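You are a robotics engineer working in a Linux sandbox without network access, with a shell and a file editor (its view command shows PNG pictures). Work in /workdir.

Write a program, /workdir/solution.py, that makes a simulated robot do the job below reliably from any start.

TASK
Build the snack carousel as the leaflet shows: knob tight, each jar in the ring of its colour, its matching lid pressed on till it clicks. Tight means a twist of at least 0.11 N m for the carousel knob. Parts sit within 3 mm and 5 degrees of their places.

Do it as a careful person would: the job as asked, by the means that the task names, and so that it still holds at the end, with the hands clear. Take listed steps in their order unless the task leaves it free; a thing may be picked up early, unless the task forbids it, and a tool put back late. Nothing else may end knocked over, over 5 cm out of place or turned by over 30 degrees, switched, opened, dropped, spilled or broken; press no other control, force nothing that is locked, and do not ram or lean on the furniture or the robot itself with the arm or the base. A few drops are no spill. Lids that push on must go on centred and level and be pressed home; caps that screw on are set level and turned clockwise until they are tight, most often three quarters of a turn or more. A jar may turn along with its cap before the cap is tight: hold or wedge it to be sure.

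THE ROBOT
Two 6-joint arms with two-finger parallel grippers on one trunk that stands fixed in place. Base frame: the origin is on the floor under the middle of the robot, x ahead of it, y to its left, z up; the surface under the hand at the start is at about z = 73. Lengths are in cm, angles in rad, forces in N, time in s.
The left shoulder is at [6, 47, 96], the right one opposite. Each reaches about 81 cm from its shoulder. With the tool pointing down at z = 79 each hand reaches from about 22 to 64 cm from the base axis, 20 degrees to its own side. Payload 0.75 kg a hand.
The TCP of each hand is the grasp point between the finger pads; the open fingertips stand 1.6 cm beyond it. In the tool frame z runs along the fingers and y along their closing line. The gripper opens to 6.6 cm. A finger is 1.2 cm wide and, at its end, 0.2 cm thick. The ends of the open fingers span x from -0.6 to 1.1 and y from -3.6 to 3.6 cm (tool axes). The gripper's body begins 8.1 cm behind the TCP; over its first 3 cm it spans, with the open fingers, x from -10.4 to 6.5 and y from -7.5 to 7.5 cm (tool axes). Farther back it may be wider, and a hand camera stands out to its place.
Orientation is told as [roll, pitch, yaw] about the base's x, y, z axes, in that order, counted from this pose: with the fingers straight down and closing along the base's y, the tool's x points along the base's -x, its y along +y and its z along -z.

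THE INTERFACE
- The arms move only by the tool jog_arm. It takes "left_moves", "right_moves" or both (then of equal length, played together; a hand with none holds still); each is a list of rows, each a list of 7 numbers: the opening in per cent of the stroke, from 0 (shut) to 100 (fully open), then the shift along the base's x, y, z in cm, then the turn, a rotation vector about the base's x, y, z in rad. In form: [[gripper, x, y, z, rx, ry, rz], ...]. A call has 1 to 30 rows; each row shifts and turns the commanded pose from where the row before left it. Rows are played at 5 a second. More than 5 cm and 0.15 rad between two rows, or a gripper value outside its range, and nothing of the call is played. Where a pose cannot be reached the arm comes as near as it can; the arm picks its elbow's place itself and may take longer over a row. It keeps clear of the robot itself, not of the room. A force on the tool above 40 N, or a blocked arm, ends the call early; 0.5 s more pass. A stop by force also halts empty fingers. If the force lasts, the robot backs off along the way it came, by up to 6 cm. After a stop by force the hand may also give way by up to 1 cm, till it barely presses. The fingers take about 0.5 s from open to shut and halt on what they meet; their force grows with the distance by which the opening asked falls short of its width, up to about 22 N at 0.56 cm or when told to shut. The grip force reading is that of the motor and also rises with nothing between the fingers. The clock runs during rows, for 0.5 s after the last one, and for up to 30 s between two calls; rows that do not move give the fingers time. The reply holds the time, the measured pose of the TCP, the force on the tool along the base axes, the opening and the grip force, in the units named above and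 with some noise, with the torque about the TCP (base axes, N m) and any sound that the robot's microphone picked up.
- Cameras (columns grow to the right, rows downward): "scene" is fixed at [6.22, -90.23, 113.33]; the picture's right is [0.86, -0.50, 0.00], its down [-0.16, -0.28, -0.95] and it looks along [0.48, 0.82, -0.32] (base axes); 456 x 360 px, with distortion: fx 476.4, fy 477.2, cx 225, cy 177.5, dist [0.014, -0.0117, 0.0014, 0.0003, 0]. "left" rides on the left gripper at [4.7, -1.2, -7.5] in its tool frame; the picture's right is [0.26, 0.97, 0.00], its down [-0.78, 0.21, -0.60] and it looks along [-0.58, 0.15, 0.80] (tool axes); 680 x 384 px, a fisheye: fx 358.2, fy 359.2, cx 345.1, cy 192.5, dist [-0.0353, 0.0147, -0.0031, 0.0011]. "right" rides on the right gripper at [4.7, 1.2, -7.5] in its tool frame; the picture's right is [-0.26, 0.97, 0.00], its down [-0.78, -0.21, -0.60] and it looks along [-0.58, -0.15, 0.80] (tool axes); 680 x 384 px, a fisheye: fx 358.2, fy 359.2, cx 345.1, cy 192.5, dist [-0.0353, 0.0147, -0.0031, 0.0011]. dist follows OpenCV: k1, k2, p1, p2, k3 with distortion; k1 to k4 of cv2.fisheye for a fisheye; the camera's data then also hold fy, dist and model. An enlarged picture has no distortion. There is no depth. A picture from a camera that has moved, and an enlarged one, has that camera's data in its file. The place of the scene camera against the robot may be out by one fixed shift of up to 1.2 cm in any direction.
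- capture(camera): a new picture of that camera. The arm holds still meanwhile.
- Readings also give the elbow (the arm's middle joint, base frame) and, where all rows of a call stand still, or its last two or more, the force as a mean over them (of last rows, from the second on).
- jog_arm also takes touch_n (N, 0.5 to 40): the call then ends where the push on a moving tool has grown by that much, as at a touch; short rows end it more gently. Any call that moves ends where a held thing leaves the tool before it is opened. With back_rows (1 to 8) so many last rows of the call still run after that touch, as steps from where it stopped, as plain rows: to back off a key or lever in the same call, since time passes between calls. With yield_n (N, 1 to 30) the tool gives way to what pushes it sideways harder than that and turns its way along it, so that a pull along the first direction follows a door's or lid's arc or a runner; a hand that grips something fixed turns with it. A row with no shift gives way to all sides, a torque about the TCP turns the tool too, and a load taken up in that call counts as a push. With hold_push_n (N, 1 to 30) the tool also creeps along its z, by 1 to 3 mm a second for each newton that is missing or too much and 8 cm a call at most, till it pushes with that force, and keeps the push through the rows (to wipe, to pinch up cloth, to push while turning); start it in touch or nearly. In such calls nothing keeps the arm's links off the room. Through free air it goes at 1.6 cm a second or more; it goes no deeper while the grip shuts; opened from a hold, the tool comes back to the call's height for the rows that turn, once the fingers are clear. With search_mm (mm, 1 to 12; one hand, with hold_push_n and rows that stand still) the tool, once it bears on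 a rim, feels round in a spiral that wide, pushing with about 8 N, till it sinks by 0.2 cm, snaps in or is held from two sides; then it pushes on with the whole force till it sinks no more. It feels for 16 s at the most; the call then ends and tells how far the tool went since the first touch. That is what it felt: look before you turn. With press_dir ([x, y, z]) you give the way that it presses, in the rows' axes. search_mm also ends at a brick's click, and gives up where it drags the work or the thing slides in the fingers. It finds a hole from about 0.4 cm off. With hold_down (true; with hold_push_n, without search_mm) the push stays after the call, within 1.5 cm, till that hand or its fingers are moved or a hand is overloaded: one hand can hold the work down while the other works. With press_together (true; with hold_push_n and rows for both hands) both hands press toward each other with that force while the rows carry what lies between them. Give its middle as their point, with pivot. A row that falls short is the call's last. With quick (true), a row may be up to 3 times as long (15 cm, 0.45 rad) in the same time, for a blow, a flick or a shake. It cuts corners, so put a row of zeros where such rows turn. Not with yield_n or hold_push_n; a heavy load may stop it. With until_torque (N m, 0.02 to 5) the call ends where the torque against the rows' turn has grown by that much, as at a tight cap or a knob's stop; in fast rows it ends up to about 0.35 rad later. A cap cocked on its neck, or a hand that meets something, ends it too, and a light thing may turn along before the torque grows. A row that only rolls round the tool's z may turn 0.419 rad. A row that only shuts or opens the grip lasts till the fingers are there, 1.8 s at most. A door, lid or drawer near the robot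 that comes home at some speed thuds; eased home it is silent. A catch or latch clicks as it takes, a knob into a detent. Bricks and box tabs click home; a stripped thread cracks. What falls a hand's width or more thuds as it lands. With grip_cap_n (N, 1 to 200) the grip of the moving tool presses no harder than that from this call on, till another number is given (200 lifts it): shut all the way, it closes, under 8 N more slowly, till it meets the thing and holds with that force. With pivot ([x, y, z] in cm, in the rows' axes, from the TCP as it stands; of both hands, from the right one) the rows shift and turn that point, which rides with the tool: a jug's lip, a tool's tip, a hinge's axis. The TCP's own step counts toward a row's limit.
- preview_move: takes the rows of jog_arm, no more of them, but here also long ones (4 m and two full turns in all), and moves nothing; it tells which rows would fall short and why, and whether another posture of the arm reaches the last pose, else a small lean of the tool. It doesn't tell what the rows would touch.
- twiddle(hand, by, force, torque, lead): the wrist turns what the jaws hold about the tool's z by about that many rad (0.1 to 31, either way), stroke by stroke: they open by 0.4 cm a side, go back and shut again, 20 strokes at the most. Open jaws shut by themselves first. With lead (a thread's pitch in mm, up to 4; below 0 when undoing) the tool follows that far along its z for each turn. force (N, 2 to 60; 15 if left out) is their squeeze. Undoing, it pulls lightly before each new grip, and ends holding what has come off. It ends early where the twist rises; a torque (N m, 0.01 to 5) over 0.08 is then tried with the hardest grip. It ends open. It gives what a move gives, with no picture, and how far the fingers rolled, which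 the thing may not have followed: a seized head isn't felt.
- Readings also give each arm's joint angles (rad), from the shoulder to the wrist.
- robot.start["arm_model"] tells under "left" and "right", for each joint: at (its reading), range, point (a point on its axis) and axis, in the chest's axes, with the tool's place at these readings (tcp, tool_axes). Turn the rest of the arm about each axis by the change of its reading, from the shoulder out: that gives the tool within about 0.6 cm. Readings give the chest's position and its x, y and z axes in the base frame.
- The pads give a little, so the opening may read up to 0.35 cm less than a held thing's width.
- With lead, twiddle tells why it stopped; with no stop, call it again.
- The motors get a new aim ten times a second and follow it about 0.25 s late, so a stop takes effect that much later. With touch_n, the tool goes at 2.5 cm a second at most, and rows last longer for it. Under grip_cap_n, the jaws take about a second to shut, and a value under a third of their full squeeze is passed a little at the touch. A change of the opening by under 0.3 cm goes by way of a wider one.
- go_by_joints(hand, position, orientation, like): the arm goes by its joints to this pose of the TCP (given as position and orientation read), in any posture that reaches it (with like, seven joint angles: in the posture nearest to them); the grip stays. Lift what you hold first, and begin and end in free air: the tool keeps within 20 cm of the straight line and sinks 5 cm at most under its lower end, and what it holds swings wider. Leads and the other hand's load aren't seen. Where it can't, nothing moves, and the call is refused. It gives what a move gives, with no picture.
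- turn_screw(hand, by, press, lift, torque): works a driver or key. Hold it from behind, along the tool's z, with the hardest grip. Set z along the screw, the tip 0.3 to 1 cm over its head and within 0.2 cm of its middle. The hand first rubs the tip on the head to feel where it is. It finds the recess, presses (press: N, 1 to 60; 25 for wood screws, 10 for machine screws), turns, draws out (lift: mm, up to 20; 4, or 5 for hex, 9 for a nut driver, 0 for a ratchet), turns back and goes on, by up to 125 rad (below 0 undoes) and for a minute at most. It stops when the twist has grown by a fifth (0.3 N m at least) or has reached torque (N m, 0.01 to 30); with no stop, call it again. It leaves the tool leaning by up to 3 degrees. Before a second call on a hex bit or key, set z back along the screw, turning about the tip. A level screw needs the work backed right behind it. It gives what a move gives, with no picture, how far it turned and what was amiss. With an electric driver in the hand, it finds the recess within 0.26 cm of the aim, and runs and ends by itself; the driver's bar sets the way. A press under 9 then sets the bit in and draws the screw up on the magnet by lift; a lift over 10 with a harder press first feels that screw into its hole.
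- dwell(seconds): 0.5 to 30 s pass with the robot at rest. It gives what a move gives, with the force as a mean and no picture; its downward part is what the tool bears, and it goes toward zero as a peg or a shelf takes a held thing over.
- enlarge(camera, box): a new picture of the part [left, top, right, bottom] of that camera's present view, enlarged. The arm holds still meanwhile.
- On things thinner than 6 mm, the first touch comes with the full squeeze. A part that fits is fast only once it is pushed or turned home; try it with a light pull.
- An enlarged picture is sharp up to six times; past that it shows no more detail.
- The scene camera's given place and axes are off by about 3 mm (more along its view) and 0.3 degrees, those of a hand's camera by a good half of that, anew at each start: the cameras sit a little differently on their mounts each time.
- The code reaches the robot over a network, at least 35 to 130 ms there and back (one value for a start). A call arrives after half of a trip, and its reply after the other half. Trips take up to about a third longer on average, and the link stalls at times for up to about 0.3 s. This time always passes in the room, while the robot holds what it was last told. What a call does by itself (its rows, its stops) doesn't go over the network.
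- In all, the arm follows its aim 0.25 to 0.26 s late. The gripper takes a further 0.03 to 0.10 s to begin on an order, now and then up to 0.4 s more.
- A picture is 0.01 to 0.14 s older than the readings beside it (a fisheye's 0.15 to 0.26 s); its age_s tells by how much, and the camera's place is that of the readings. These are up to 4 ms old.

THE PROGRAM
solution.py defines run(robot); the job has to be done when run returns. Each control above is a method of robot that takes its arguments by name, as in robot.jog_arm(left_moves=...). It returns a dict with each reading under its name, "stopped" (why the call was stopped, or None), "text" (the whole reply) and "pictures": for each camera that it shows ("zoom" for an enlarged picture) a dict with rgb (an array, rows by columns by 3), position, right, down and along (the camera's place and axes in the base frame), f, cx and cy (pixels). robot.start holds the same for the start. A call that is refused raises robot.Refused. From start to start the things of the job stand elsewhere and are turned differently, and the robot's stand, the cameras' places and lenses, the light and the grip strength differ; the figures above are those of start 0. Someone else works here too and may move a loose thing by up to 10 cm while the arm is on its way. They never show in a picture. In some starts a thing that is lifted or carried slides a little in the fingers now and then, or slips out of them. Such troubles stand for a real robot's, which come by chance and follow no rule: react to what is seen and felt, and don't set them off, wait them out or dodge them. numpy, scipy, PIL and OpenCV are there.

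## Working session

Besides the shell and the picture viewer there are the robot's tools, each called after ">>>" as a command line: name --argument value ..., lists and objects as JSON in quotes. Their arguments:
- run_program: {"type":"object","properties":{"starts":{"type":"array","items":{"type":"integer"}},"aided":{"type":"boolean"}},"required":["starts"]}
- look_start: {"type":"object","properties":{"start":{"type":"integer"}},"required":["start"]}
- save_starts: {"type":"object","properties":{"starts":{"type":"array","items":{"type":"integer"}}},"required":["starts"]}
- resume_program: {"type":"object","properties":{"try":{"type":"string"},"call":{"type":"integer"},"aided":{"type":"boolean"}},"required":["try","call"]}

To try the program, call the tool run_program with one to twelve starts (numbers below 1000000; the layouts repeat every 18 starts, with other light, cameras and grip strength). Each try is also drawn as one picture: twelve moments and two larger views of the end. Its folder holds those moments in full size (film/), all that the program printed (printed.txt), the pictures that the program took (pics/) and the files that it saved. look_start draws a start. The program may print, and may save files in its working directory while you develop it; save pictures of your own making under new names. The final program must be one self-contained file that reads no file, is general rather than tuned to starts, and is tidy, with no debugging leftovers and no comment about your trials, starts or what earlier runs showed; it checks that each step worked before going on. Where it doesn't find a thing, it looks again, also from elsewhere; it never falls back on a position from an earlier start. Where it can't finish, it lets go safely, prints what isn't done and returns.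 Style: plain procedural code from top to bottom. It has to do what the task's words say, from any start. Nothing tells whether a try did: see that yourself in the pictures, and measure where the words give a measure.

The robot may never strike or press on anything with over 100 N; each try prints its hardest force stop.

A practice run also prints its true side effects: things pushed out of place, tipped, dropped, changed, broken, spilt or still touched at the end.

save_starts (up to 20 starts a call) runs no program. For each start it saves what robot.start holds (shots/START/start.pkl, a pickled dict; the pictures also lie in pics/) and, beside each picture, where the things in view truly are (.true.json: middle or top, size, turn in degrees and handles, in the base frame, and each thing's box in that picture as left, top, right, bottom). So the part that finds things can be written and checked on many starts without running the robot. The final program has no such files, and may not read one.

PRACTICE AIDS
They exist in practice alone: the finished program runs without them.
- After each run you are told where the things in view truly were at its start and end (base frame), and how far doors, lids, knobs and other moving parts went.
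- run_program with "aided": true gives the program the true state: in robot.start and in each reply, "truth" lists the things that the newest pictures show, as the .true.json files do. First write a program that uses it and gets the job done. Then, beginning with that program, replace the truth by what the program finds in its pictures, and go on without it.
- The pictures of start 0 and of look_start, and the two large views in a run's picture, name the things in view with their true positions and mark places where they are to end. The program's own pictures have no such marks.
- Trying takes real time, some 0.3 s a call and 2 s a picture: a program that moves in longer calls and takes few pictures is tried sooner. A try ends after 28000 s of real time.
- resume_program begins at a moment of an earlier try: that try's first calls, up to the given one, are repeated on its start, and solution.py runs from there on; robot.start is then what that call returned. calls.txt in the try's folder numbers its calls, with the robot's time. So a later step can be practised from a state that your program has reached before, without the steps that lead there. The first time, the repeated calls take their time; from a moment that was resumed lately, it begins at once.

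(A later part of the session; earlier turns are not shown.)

View /workdir/tmp/a.png

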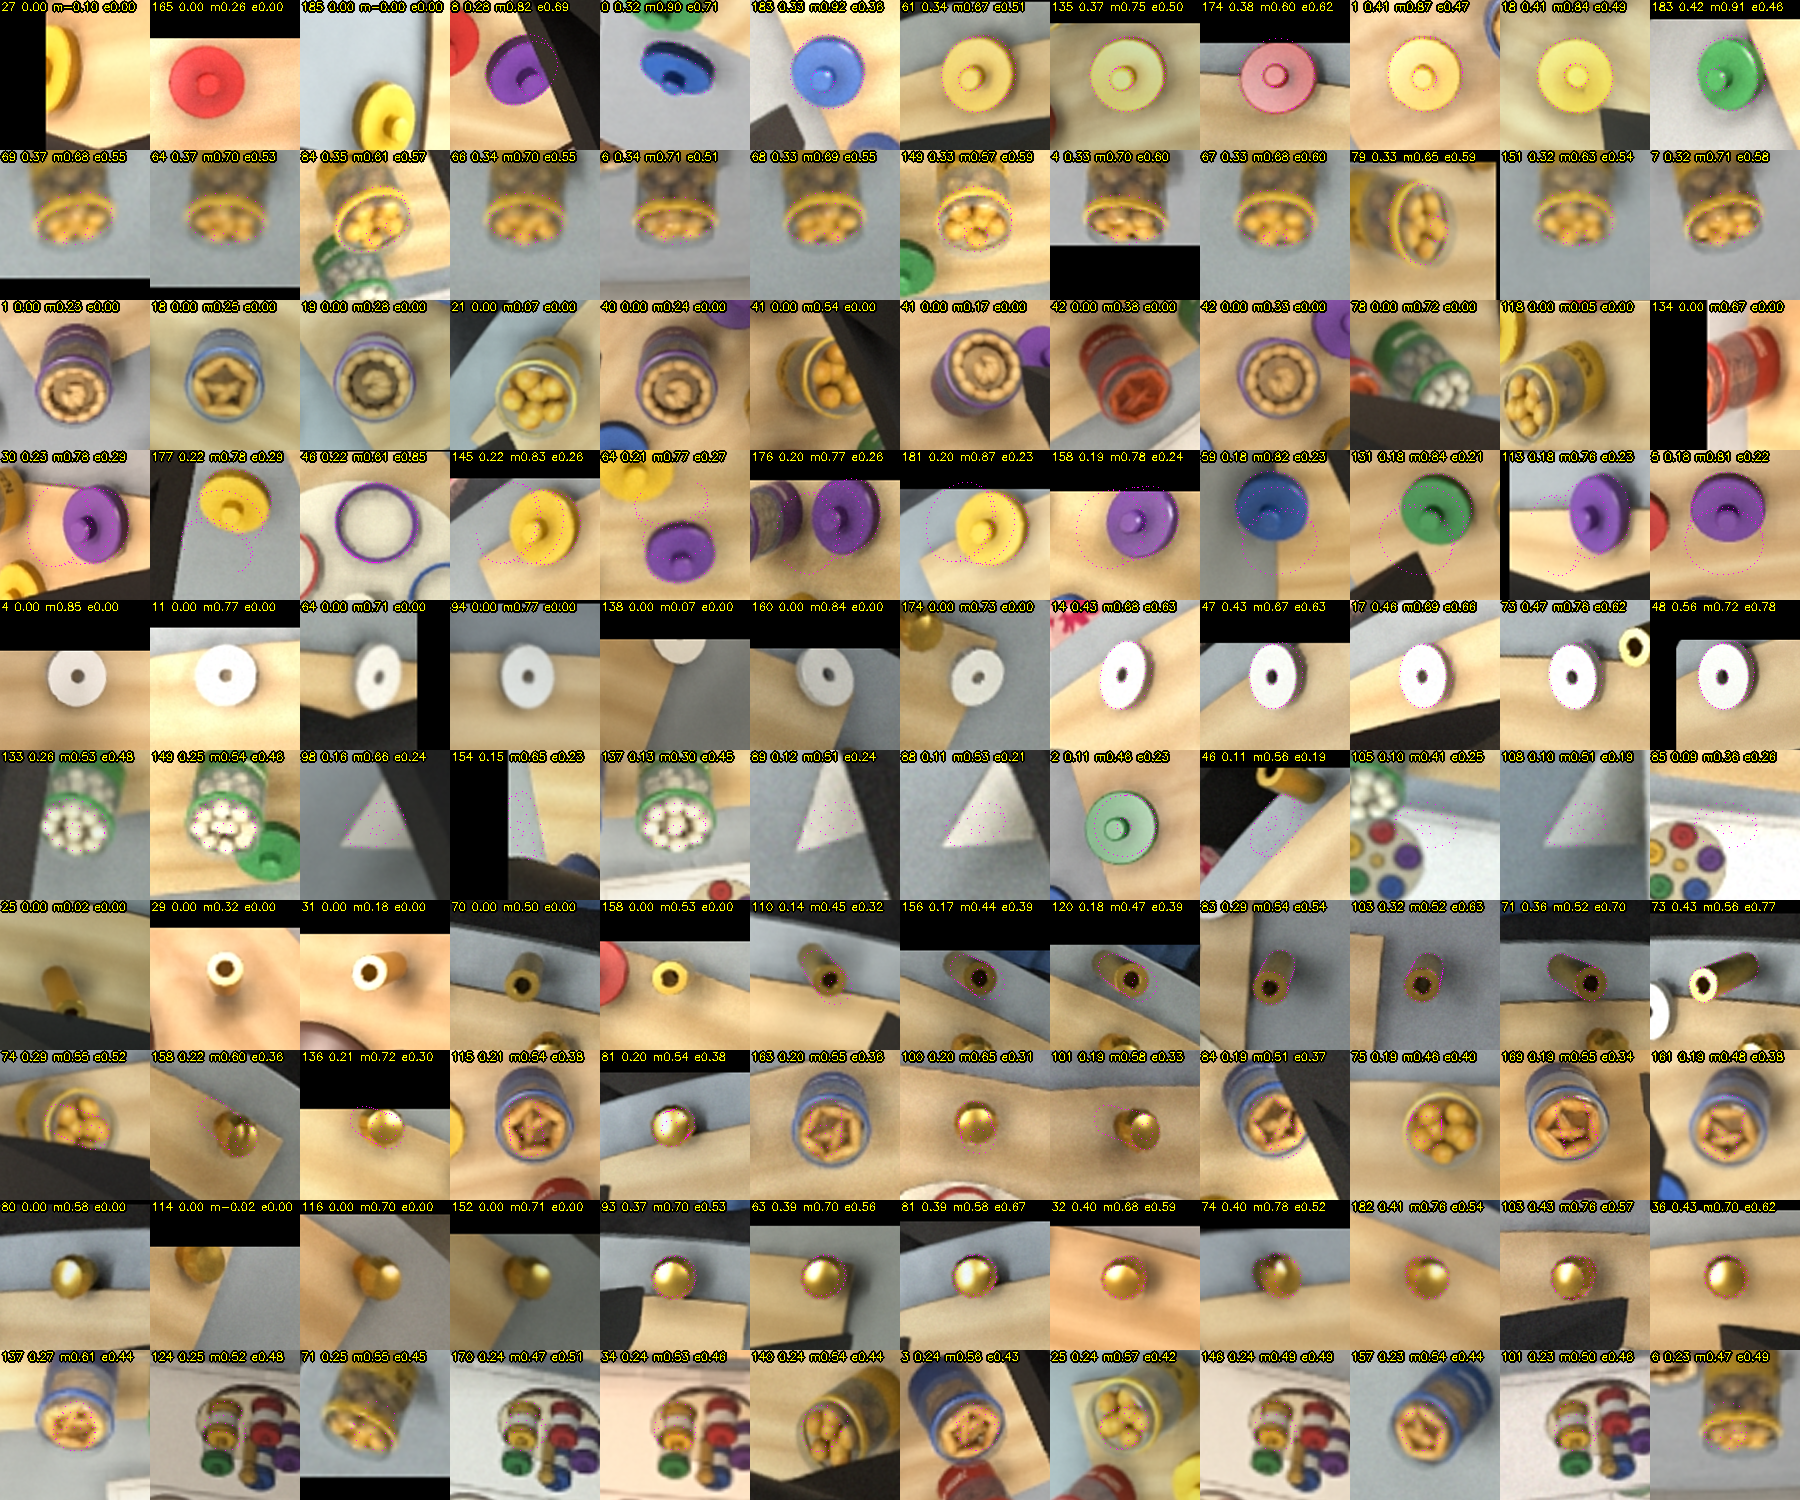

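```bash
cd /workdir && ls -la . src tools dev && wc -l src/*.py
```

```text
.:
total 72
drwxr-xr-x 10 agent agent  4096 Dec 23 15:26 .
drwxr-xr-x 22 root  root   4096 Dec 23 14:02 ..
drwxr-xr-x  2 agent agent  4096 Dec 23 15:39 dev
drwxr-xr-x  2 agent agent  4096 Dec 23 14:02 pics
drwxr-xr-x 23 agent agent  4096 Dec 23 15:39 runs
drwxr-xr-x 40 agent agent  4096 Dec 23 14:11 shots
-rw-r--r--  1 agent agent 22040 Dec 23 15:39 solution.py
drwxr-xr-x  2 agent agent  4096 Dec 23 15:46 src
drwxr-xr-x  3 agent agent  4096 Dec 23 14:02 start0
drwxr-xr-x  2 agent agent  4096 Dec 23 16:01 tmp
drwxr-xr-x  3 agent agent  4096 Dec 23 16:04 tools

dev:
total 20
drwxr-xr-x  2 agent agent 4096 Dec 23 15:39 .
drwxr-xr-x 10 agent agent 4096 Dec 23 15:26 ..
-rw-r--r--  1 agent agent  798 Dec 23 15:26 collect.py
-rw-r--r--  1 agent agent 1064 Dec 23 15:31 moves.py
-rw-r--r--  1 agent agent  886 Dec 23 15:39 ramps.py

src:
total 64
drwxr-xr-x  2 agent agent  4096 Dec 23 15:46 .
drwxr-xr-x 10 agent agent  4096 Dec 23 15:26 ..
-rw-r--r--  1 agent agent  4081 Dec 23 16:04 01_head.py
-rw-r--r--  1 agent agent  3654 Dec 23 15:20 02_geometry.py
-rw-r--r--  1 agent agent  5192 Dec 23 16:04 03_filter.py
-rw-r--r--  1 agent agent 14086 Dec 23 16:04 04_vision.py
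-rw-r--r--  1 agent agent 10508 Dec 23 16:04 04b_finding.py
-rw-r--r--  1 agent agent  9434 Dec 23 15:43 05_motion.py

tools:
total 80
drwxr-xr-x  3 agent agent 4096 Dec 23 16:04 .
drwxr-xr-x 10 agent agent 4096 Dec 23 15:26 ..
drwxr-xr-x  2 agent agent 4096 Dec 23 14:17 __pycache__
-rw-r--r--  1 agent agent  368 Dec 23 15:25 build.py
-rw-r--r--  1 agent agent 3360 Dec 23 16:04 cands.py
-rw-r--r--  1 agent agent 2008 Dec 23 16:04 cases.py
-rw-r--r--  1 agent agent 2105 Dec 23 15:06 colstat.py
-rw-r--r--  1 agent agent  897 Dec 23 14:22 data.py
-rw-r--r--  1 agent agent  720 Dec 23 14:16 dev.py
-rw-r--r--  1 agent agent 3711 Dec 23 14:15 dims.py
-rw-r--r--  1 agent agent 1571 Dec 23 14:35 dims2.py
-rw-r--r--  1 agent agent  408 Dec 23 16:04 ed.py
-rw-r--r--  1 agent agent 1830 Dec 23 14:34 errfit.py
-rw-r--r--  1 agent agent 1270 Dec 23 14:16 kin.py
-rw-r--r--  1 agent agent  862 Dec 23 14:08 mont.py
-rw-r--r--  1 agent agent 1754 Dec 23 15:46 show.py
-rw-r--r--  1 agent agent 1957 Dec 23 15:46 survey_test.py
-rw-r--r--  1 agent agent 3702 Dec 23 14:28 truepose.py
-rw-r--r--  1 agent agent 4412 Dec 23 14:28 vis.py
   76 src/01_head.py
   93 src/02_geometry.py
  126 src/03_filter.py
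  254 src/04_vision.py
  200 src/04b_finding.py
  189 src/05_motion.py
  938 total
```

```bash
cd /workdir && cat src/01_head.py src/02_geometry.py
```

```text
"""Builds the snack carousel: bearing ring, turntable, column, knob, five jars, five lids.

The hand cameras find each part by its colour and fit its outline. One Kalman filter keeps the
poses of the parts together with the errors of both arms, so that each picture also calibrates
the arm that took it. Lengths are in cm, angles in rad.
"""
from types import SimpleNamespace as Record

import cv2
import numpy as np
from numpy.linalg import inv, norm
from scipy.spatial.transform import Rotation

DEGREE = np.pi / 180
AHEAD, LEFT, UP = np.eye(3)

# The arms.
JOINTS = [0, 1, 3, 4, 5, 6]
UPPER_ARM, FOREARM, HAND_LENGTH = np.array([5.955, 0, 30]), 30.0, 19.98
TOOL_IN_HAND = np.array([[0, 0, 1.0], [0, 1, 0], [-1, 0, 0]])
TOOL_DOWN = np.diag([-1.0, 1, -1])
WEIGHTS = np.array([6, 6.5, 3.5])                         # N, at the elbow, the wrist and the tool
SOFTNESS = np.array([20, 3.3, 3.1, 14, 12, 20]) / 1000    # how far a joint gives for each N m
STICKING = np.array([5.2, 2.2, 2.2, 1.5, 2, 4]) / 1000    # how far friction holds it back
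STICKING_UNDER_LOAD = np.array([0, 1.75, 1.9, 0, 0, 0]) / 1000
STROKE, FINGERTIP = 6.6, 1.6

# The place of work.
TABLE_HEIGHT = 73.0
BOARD = np.array([17.0, 38.0, 0.9])                       # half depth, half width, thickness
PLINTH_FRONT, PLINTH_TOP = 16.5, 84.0                     # what the arms stand on

# Paints: soft limits (none, full, full, none) of hue, saturation and brightness.
COLOURS = ["red", "yellow", "green", "blue", "purple"]    # the rings, counter-clockwise
PAINTS = {
    "red": ((-22, -12, 11, 17), (.25, .42, 2, 3), (.15, .3, 8, 9)),
    "yellow": ((31, 39, 58, 66), (.44, .54, 2, 3), (.2, .35, 8, 9)),
    "green": ((60, 80, 155, 175), (.12, .22, 2, 3), (.08, .16, 8, 9)),
    "blue": ((202, 212, 243, 255), (.09, .17, 2, 3), (.13, .22, 8, 9)),
    "purple": ((250, 262, 325, 342), (.12, .2, 2, 3), (.1, .2, 8, 9)),
    "brown": ((-10, 4, 26, 32), (.08, .17, .58, .7), (.1, .18, .56, .7)),
    "gold": ((24, 31, 50, 60), (.48, .58, 2, 3), (.1, .2, 8, 9)),
    "white": ((-99, -98, 458, 459), (-2, -1, .17, .26), (.62, .76, 8, 9)),
    "wood": ((20, 29, 45, 56), (.2, .3, .5, .6), (.3, .45, 8, 9)),
}
YELLOW_IN_GLARE = ((42, 47, 62, 70), (.2, .28, 2, 3), (.6, .75, 8, 9))
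WOOD_RGB = np.array([217, 181.5, 130]) / 255

# Each part is a stack of upright drums: x, y, outer radius, inner radius, bottom, top, paint,
# and the edges that show (t top rim, b bottom rim, s sides, h rim of the hole, f its floor).
RING_PLACES = [(7 * np.cos(a), 7 * np.sin(a)) for a in np.arange(5) * 72 * DEGREE]
SHAPES = {
    "base": [(0, 0, 8.5, 0, 0.1, 0.8, "brown", "tb"), (0, 0, 4.5, 0, 0.8, 1.6, "brown", ""),
             (0, 0, 0.5, 0, 1.9, 12.65, None, "s"), (0, 0, 0.39, 0, 12.65, 14.15, None, "s")],
    "bearing": [(0, 0, 2.4, 0.58, 0.05, 0.87, "white", "tbsh")],
    "turntable": [(0, 0, 10.4, 0, 0.05, 0.42, None, "tb"), (0, 0, 1.38, 0.58, 0.42, 3.87, None, "tsh")]
    + [(x, y, 3.07, 2.79, 0.42, 1.3, colour, "tbshf") for (x, y), colour in zip(RING_PLACES, COLOURS)],
    "column": [(0, 0, 1.18, 0.58, 0.05, 5.92, "gold", "tbsh")],
    "knob": [(0, 0, 1.15, 0, 0.05, 1.75, "gold", "bs"), (0, 0, 1.62, 0, 1.75, 2.5, "gold", "tbs"),
             (0, 0, 1.28, 0, 2.5, 3.05, "gold", "t")],
    "jar": [(0, 0, 2.7, 2.6, 0.1, 2.55, "own", "tbs"), (0, 0, 2.7, 2.5, 5.5, 5.9, "own", "tb"),
            (0, 0, 2.3, 0, 0.1, 6.4, None, ""), (0, 0, 2.6, 2.6, 0, 7.0, None, "")],
    "lid": [(0, 0, 2.9, 0, 0.05, 1.17, "own", "tbs"), (0, 0, 0.89, 0, 1.3, 2.55, "own", "ts")],
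}
LEAST_WORTH = {"base": .3, "turntable": .25, "bearing": .35, "column": .3, "knob": .3, "jar": .25, "lid": .4}

# The filter's numbers for one arm, and how little is known of them at first.
OFFSETS, SHIFT, MOUNT, PLAY = slice(0, 6), slice(6, 9), slice(9, 15), slice(15, 21)
ARM_DOUBT = np.r_[np.array([.9, .7, .7, 2.5, 2.5, 2.5]) * DEGREE, [.9] * 3, [.16] * 3, [.004] * 3, [.0007] * 6]
ARM_DRIFT = np.r_[np.array([.01, .02, .02, .05, .05, .05]) * DEGREE, [.01] * 3, [0] * 12]


class Setback(Exception):
    """A step did not work out as planned."""


# ---------------------------------------------------------------- geometry
# A pose is a 4 x 4 matrix. All helpers also take stacks of poses.

def unit(v):
    return v / (np.linalg.norm(v, axis=-1, keepdims=True) + 1e-12)


def turn(vector):
    vector = np.array(vector, float)
    return Rotation.from_rotvec(vector.reshape(-1, 3)).as_matrix().reshape(vector.shape + (3,))


def turn_vector(axes):
    return Rotation.from_matrix(axes.reshape(-1, 3, 3)).as_rotvec().reshape(axes.shape[:-1])


def make_pose(place=(0, 0, 0), axes=np.eye(3)):
    place = np.asarray(place, float)
    pose = np.zeros(np.broadcast_shapes(place.shape[:-1], axes.shape[:-2]) + (4, 4))
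    pose[..., :3, :3], pose[..., :3, 3], pose[..., 3, 3] = axes, place, 1
    return pose


def spun(angle):
    return make_pose(axes=turn(np.multiply.outer(angle, UP)))


def raised(height):
    return make_pose(np.multiply.outer(height, UP))


def nudge(pose, step):
    """Shifts the pose by step[:3] and turns it by step[3:] about its own origin."""
    return make_pose(pose[..., :3, 3] + step[..., :3], turn(step[..., 3:]) @ pose[..., :3, :3])


def step_between(first, second):
    """The step that nudges the first pose into the second."""
    axes = second[..., :3, :3] @ np.swapaxes(first[..., :3, :3], -1, -2)
    return np.concatenate([second[..., :3, 3] - first[..., :3, 3], turn_vector(axes)], -1)


def carry(pose, points):
    return points @ np.swapaxes(pose[..., :3, :3], -1, -2) + pose[..., None, :3, 3]


def tilt_of(pose):
    return np.arccos(np.clip(pose[..., 2, 2], -1, 1))


def heading(vector):
    return np.arctan2(vector[..., 1], vector[..., 0])


def wrap(angle):
    return (angle + np.pi) % (2 * np.pi) - np.pi


def grid(*ranges):
    return np.stack(np.meshgrid(*ranges, indexing="ij"), -1).reshape(-1, len(ranges))


# -------------------------------------------------------------- kinematics

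def links(arm, joints):
    """Elbow, wrist and tool pose at these joint angles."""
    q = np.moveaxis(np.asarray(joints), -1, 0)[..., None]
    waist = turn(arm.sign * q[0] * UP)
    elbow = arm.shoulder + waist @ turn(q[1] * LEFT) @ UPPER_ARM
    forearm = waist @ turn((q[1] + q[2] - np.pi / 2) * LEFT)
    wrist = elbow + FOREARM * forearm[..., 0]
    hand = forearm @ turn(arm.sign * q[3] * AHEAD) @ turn(q[4] * LEFT) @ turn(arm.sign * q[5] * AHEAD)
    return elbow, wrist, make_pose(wrist + HAND_LENGTH * hand[..., 0], hand @ TOOL_IN_HAND)


def joints_for(arm, pose):
    """Joint angles (elbow up, wrist bent down) for a tool pose; nan where it is out of reach."""
    wrist = pose[..., :3, 3] - HAND_LENGTH * pose[..., :3, 2] - arm.shoulder
    span, upper = np.linalg.norm(wrist, axis=-1), np.linalg.norm(UPPER_ARM)
    rise = np.arcsin(wrist[..., 2] / span)
    at_shoulder = np.arccos(np.clip((span ** 2 + upper ** 2 - FOREARM ** 2) / (2 * span * upper), -1, 1))
    at_wrist = np.arccos(np.clip((span ** 2 + FOREARM ** 2 - upper ** 2) / (2 * span * FOREARM), -1, 1))
    shoulder = np.arctan2(UPPER_ARM[2], UPPER_ARM[0]) - rise - at_shoulder
    pitch = at_wrist - rise
    forearm = turn(np.multiply.outer(heading(wrist), UP)) @ turn(np.multiply.outer(pitch, LEFT))
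    hand = np.swapaxes(forearm, -1, -2) @ pose[..., :3, :3] @ TOOL_IN_HAND.T
    joints = np.stack([arm.sign * heading(wrist), shoulder, pitch - shoulder + np.pi / 2,
                       arm.sign * np.arctan2(hand[..., 1, 0], -hand[..., 2, 0]),
                       np.arccos(np.clip(hand[..., 0, 0], -1, 1)),
                       arm.sign * np.arctan2(hand[..., 0, 1], hand[..., 0, 2])], -1)
    return np.where((span < upper + FOREARM)[..., None], joints, np.nan)
```

```bash
cd /workdir && cat src/03_filter.py src/05_motion.py
```

```text
# -------------------------------------------------------------- the filter
# The state holds each arm's errors and each thing's pose on its carrier: the room (None), a
# hand or another thing. Functions of the state also take a stack of states.

def new_job(robot):
    job = Record(robot=robot, arms={}, things={}, heard="")
    size = 0
    for name, sign in (("left", -1), ("right", 1)):
        model = robot.start["arm_model"][name]
        tool = reported_tool(robot.start, name)
        job.arms[name] = Record(
            name=name, kind="arm", sign=sign, slot=np.arange(size, size + len(ARM_DOUBT)),
            shoulder=np.add(model["point"][1], robot.start["chest position"]),
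            limits=np.array(model["range"])[JOINTS], command=make_pose(tool[:3, 3] + 0.8 * UP, TOOL_DOWN),
            sense=np.zeros(6), grip=100, held=None, burden=0.0,
            camera=inv(tool) @ reported_camera(robot.start["pictures"][name]), balance=None)
        size += len(ARM_DOUBT)
    names = ["board", "base", "turntable"] + [f"{c} {kind}" for kind in ("lid", "jar") for c in COLOURS]
    for name in names + ["bearing", "column", "knob"]:
        colour, _, kind = name.rpartition(" ")
        shape = SHAPES.get(kind, [])
        job.things[name] = Record(
            name=name, kind=kind, colour=colour, slot=np.arange(size, size + 6), anchor=np.eye(4),
            carrier=None, known=False, resting=False, done=False, sightings=0, misses=0, worth=0,
            drums=np.array([drum[:6] for drum in shape]), edges=[drum[7] for drum in shape],
            paints=[colour if drum[6] == "own" else drum[6] for drum in shape])
        size += 6
    job.state, job.spread = np.zeros(size), np.zeros((size, size))
    take_readings(job, robot.start)
    for arm in job.arms.values():
        arm.aim = arm.joints
        forget(job, arm.slot, ARM_DOUBT)
    put(job, job.things["board"], None, make_pose([44, 0, TABLE_HEIGHT + BOARD[2]]), doubt_of(6, 0, 0, 0.08))
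    job.things["board"].resting = True
    return job


def reported_tool(reply, name):
    axes = Rotation.from_euler("xyz", reply[name + "_orientation"]).as_matrix() @ TOOL_DOWN
    return make_pose(reply[name + "_position"], axes)


def reported_camera(shot):
    axes = np.transpose([shot["right"], shot["down"], shot["along"]])
    return make_pose(shot["position"], turn(turn_vector(axes)))


def take_readings(job, reply):
    for arm in job.arms.values():
        arm.joints = np.array(reply[arm.name + "_joint angles"])[JOINTS]
        arm.opening = reply[arm.name + "_opening"]
        arm.load = np.r_[reply[arm.name + "_ft_force"], reply[arm.name + "_moment"]]


def pose_of(item, state):
    """Where a thing, or an arm's tool, truly is."""
    if item is None:
        return np.eye(4)
    own = state[..., item.slot]
    if item.kind == "arm":
        return make_pose(own[..., SHIFT]) @ links(item, item.joints + own[..., OFFSETS] + own[..., PLAY])[2]
    return pose_of(item.carrier, state) @ nudge(item.anchor, own)


def mount_of(arm, state):
    return nudge(arm.camera, state[..., arm.slot[MOUNT]])


def camera_of(arm, state):
    return pose_of(arm, state) @ mount_of(arm, state)


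def where(job, item):
    return pose_of(item, job.state)


def linearise(measure, state):
    values = measure(np.vstack([state, state + 1e-5 * np.eye(len(state))]))
    return values[0], (values[1:] - values[0]).T / 1e-5


def believe(job, measure, doubt):
    """Takes in that measure(state) is zero, to within doubt (deviations or a covariance)."""
    state = job.state
    for _ in range(3):
        value, slope = linearise(measure, state)
        noise = doubt if np.ndim(doubt) == 2 else np.diag(np.square(doubt) * np.ones(len(value)))
        gain = job.spread @ slope.T @ inv(slope @ job.spread @ slope.T + noise)
        state = job.state - gain @ (value + slope @ (job.state - state))
    keep = np.eye(len(state)) - gain @ slope
    job.state, job.spread = state, keep @ job.spread @ keep.T + gain @ noise @ gain.T


def forget(job, slot, doubt):
    job.state[slot] = job.spread[slot] = job.spread[:, slot] = 0
    loosen(job, slot, doubt)


def loosen(job, slot, doubt):
    job.spread[slot, slot] += np.square(doubt)


def put(job, thing, carrier, pose, doubt):
    """Starts afresh with the thing at this pose on its carrier."""
    thing.carrier, thing.anchor, thing.known, thing.resting, thing.misses = carrier, pose, True, False, 0
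    forget(job, thing.slot, doubt)


def hand_over(job, thing, carrier, doubt):
    """Gives the thing, where it is, to another carrier."""
    def on_carrier(state):
        return inv(pose_of(carrier, state)) @ pose_of(thing, state)

    anchor = on_carrier(job.state)
    change = np.eye(len(job.state))
    change[thing.slot] = linearise(lambda state: step_between(anchor, on_carrier(state)), job.state)[1]
    job.spread = change @ job.spread @ change.T
    job.state[thing.slot] = 0
    thing.carrier, thing.anchor, thing.resting = carrier, anchor, False
    loosen(job, thing.slot, doubt)


def doubt_of(place, tilt, height=None, yaw=None):
    return np.array([place, place, place if height is None else height, tilt, tilt, tilt if yaw is None else yaw])


# ------------------------------------------------------------------ motion

def leaning(place, azimuth, lean):
    """The tool at this place, its fingers swung from straight down toward the azimuth."""
    swing = turn(np.multiply.outer(-np.asarray(lean), LEFT)) @ TOOL_DOWN
    return make_pose(place) @ spun(azimuth) @ make_pose(axes=swing)


def readings_for(job, arm, pose):
    """The joint readings at which the tool truly has this pose; nan where the arm can't well do it."""
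    own = job.state[arm.slot]
    joints = joints_for(arm, make_pose(-own[SHIFT]) @ pose) - own[OFFSETS]
    low = np.maximum(arm.limits[:, 0] + 0.06, [-2, -1, 0.5, -2.0, 0.2, -9])
    high = np.minimum(arm.limits[:, 1] - 0.06, [2, 9, 2.75, 2.0, 9, 9])
    return np.where(((joints > low) & (joints < high)).all(-1, keepdims=True), joints, np.nan)


def strain(joints):
    """How awkward a posture is: stretched out, straight in the wrist or twisted."""
    cost = (np.maximum(0.95 - joints[..., 2], 0) / 0.3) ** 2 + (np.maximum(0.55 - joints[..., 4], 0) / 0.2) ** 2
    return np.nan_to_num(cost + 0.2 * joints[..., 3] ** 2 + 0.1 * joints[..., 5] ** 2, nan=np.inf)


def hand_balls(arm, opening):
    """Balls (x, y, z, radius) in the tool's frame that fill the hand."""
    finger = [(.3, .25, 1.15, .45), (.2, .5, .2, .7), (-.5, .9, -1.2, .75), (.7, .9, -1.2, .75),
              (-1, 1.25, -2.8, .95), (.9, 1.25, -2.8, .95), (-1.3, 1.7, -4.6, 1.2), (1.1, 1.7, -4.6, 1.2),
              (-1, 2.2, -6.6, 1.6), (1, 2.2, -6.6, 1.6)]
    balls = [(x, side * (y + opening / 2), z, radius) for x, y, z, radius in finger for side in (-1, 1)]
    balls += [(x, y, -9.25, 1.6) for x in (-.8, .8) for y in np.linspace(-6.3, 6.3, 6)]
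    balls += [(5.2, 1.2 * arm.sign, -8.6, 1.8), (3, 1.2 * arm.sign, -9.5, 1.6), (-1.2, 0, -12.2, 3.2),
              (-6, 0, -12.7, 2.6), (-9, 0, -12.7, 2.6), (0, 0, -16, 3.6)]
    return np.array(balls)


def thing_balls(thing, pose):
    """Points on the rims of a thing, as balls of no size."""
    points = [(x + radius * np.cos(a), y + radius * np.sin(a), height)
              for x, y, radius, _, low, high in thing.drums[:2] for height in (low, high)
              for a in np.arange(0, 2 * np.pi, min(0.8, 2 / radius))]
    return np.c_[carry(pose, np.array(points)), np.zeros(len(points))]


def box_distance(beyond):
    return norm(np.maximum(beyond, 0), axis=-1) + np.minimum(beyond.max(-1), 0)


def distance_to(job, thing, points):
    local = carry(inv(where(job, thing)), points)
    if thing.kind == "board":
        return box_distance(np.abs(local) - BOARD)
    x, y, radius, _, low, high = thing.drums.T
    out = np.hypot(local[..., :1] - x, local[..., 1:2] - y) - radius
    return box_distance(np.stack([out, np.maximum(low - local[..., 2:], local[..., 2:] - high)], -1)).min(-1)


def distance_to_leaflet(job, points):
    """The leaflet leans back behind the board, along the stretch where no part stands."""
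    to_board = inv(where(job, job.things["board"]))
    places = [(to_board @ where(job, thing))[:2, 3] for thing in job.things.values()
              if thing.known and thing.carrier is None]
    job.leaflet_end = max([getattr(job, "leaflet_end", -28)] + [y + 6.5 for x, y in places if x > 19 and y < -15])
    x, y, z = np.moveaxis(carry(to_board, points), -1, 0)
    return box_distance(np.stack([0.89 * (18 - x) + 0.45 * z, job.leaflet_end - y, y - 28, z - 29], -1))


def clearance(job, arm, joints, balls, ignore=(), floor_slack=0.0):
    """The least gap between the arm, at each of these joint readings, and all that is around it."""
    own = job.state[arm.slot]
    gaps = np.full(joints.shape[:-1], -np.inf)
    valid = np.isfinite(joints).all(-1)
    if not valid.any():
        return gaps
    elbow, wrist, tool = links(arm, joints[valid] + own[OFFSETS])
    forearm = np.linspace(wrist, elbow, 7, axis=1)[:, :5]
    points = np.concatenate([carry(tool, balls[:, :3]), forearm], 1) + own[SHIFT]
    nearest = np.minimum(points[..., 2] - TABLE_HEIGHT + floor_slack,
                         box_distance(points[..., ::2] - [PLINTH_FRONT + 1, PLINTH_TOP + 1]))
    for thing in job.things.values():
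        if thing.known and thing.kind == "board":
            nearest = np.minimum(nearest, distance_to(job, thing, points) + floor_slack)
            nearest = np.minimum(nearest, distance_to_leaflet(job, points))
        elif thing.known and thing.carrier is not arm and thing.name not in ignore:
            close = norm(points - where(job, thing)[:3, 3], axis=-1) < thing.drums[:, 2:].max() + 10
            nearest[close] = np.minimum(nearest[close], distance_to(job, thing, points[close]))
    gaps[valid] = (nearest - np.r_[balls[:, 3], [3.8] * 5]).min(-1)
    return gaps


def line(first, second, count=8):
    return nudge(first, np.linspace(0, 1, count)[:, None] * step_between(first, second))


def paced(arm, path, speed):
    """Cuts a path of joint readings into rows, gently started and ended; speed 1 is the fastest."""
    tools = links(arm, path)[2]
    steps = step_between(tools[:-1], tools[1:])
    lengths = np.max([norm(steps[:, :3], axis=1) / 3.0, norm(steps[:, 3:], axis=1) / 0.1,
                      np.abs(np.diff(path, axis=0)).max(1) / 0.16], 0)
    along = np.r_[0, np.cumsum(lengths + 1e-9)] / speed
    ramp = np.arange(int(along[-1] + 2.6)) + 0.6
    shares = np.cumsum(np.minimum(np.minimum(ramp, ramp[::-1]) / 2, 1))
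    return np.transpose([np.interp(shares / shares[-1] * along[-1], along, joint) for joint in path.T])


def joint_torques(arm, joints):
    """What the arm's weight and the burden on its tool put on each joint, in N m."""
    elbow, wrist, tool = links(arm, np.vstack([joints, joints + 1e-5 * np.eye(6)]))
    energy = np.c_[elbow[:, 2], wrist[:, 2], tool[:, 2, 3]] @ (WEIGHTS + [0, 0, arm.burden]) / 100
    return (energy[0] - energy[1:]) / 1e-5


def play(job, arm, aims, **options):
    """Plays one row for each aim, leading every joint by what load and friction take from it."""
    for first in range(0, len(aims), 30):
        rows = []
        for aim in aims[first:first + 30]:
            torques = joint_torques(arm, aim)
            arm.sense = np.clip(arm.sense + (aim - arm.aim) / 0.0006, -1, 1)
            lead = arm.sense * (STICKING + STICKING_UNDER_LOAD * np.abs(torques)) - SOFTNESS * torques
            command = links(arm, aim + lead)[2]
            rows.append([float(arm.grip)] + step_between(arm.command, command).round(7).tolist())
            arm.aim, arm.command = aim, command
        reply = job.robot.jog_arm(**{arm.name + "_moves": rows}, **options)
        take_readings(job, reply)
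    return reply


def follow(job, arm, path, speed=1.0, free=True):
    """Moves along a path of joint readings. In free air, what it ends off by corrects later moves."""
    if not np.isfinite(path).all():
        raise Setback(f"the {arm.name} arm does not reach there")
    aims = paced(arm, np.vstack([arm.aim, path]), speed)
    reply = play(job, arm, np.vstack([aims, aims[-1]]))
    if free:
        error = step_between(links(arm, arm.aim)[2], reported_tool(reply, arm.name))
        noise = doubt_of(0.1, 0.005)
        arm.command = nudge(arm.command, error - 0.75 * np.clip(error, -noise, noise))
        arm.aim = arm.joints
    return reply


def aimed_pose(job, arm):
    own = job.state[arm.slot]
    return make_pose(own[SHIFT]) @ links(arm, arm.aim + own[OFFSETS])[2]


def glide(job, arm, pose, speed=0.4, free=True):
    """Moves the tool to the pose along a straight line."""
    return follow(job, arm, readings_for(job, arm, line(aimed_pose(job, arm), pose)[1:]), speed, free)


def settle(job, arm, pose, within=0.1, tries=4):
    """Edges the tool on until it is at the pose."""
    for _ in range(tries):
        error = step_between(where(job, arm), pose)
        if norm(error * [1, 1, 0.6, 6, 6, 3]) < within:
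            break
        glide(job, arm, pose)


def way_up(job, arm, pose):
    """Joint readings along a way straight up from the pose, drawn in where the arm is too short."""
    inward = unit((arm.shoulder - pose[:3, 3]) * [1, 1, 0])
    way = []
    for height in np.arange(0, 26, 2.0):
        shifts = height * UP + np.outer([0, .1, .2, .35, .5, -.2], height * inward)
        joints = readings_for(job, arm, make_pose(shifts) @ pose)
        way += list(joints[np.isfinite(joints).all(1)][:1])
    return np.array(way).reshape(-1, 6)


def travel(job, arm, pose):
    """Takes the tool up, across and down to the pose, no higher than is needed to clear everything."""
    balls = hand_balls(arm, arm.opening)
    if arm.held:
        balls = np.vstack([balls, thing_balls(arm.held, inv(where(job, arm)) @ where(job, arm.held))])
    if not np.isfinite(readings_for(job, arm, pose)).all():
        raise Setback(f"the {arm.name} arm does not reach there")
    up, down = np.vstack([arm.aim, way_up(job, arm, aimed_pose(job, arm))[1:]]), way_up(job, arm, pose)
    clear_up, clear_down = (np.flatnonzero(clearance(job, arm, way, balls) > 2.5) for way in (up, down))
    for i, j in sorted(grid(clear_up, clear_down), key=sum):
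        across = np.linspace(up[i], down[j], int(np.abs(down[j] - up[i]).max() / 0.04) + 2)
        if clearance(job, arm, across, balls).min() > 2.2:
            follow(job, arm, np.vstack([up[:i], across, down[:j][::-1]]), 0.8 if arm.held else 1.0)
            return
    raise Setback(f"the {arm.name} arm has no free way")
```

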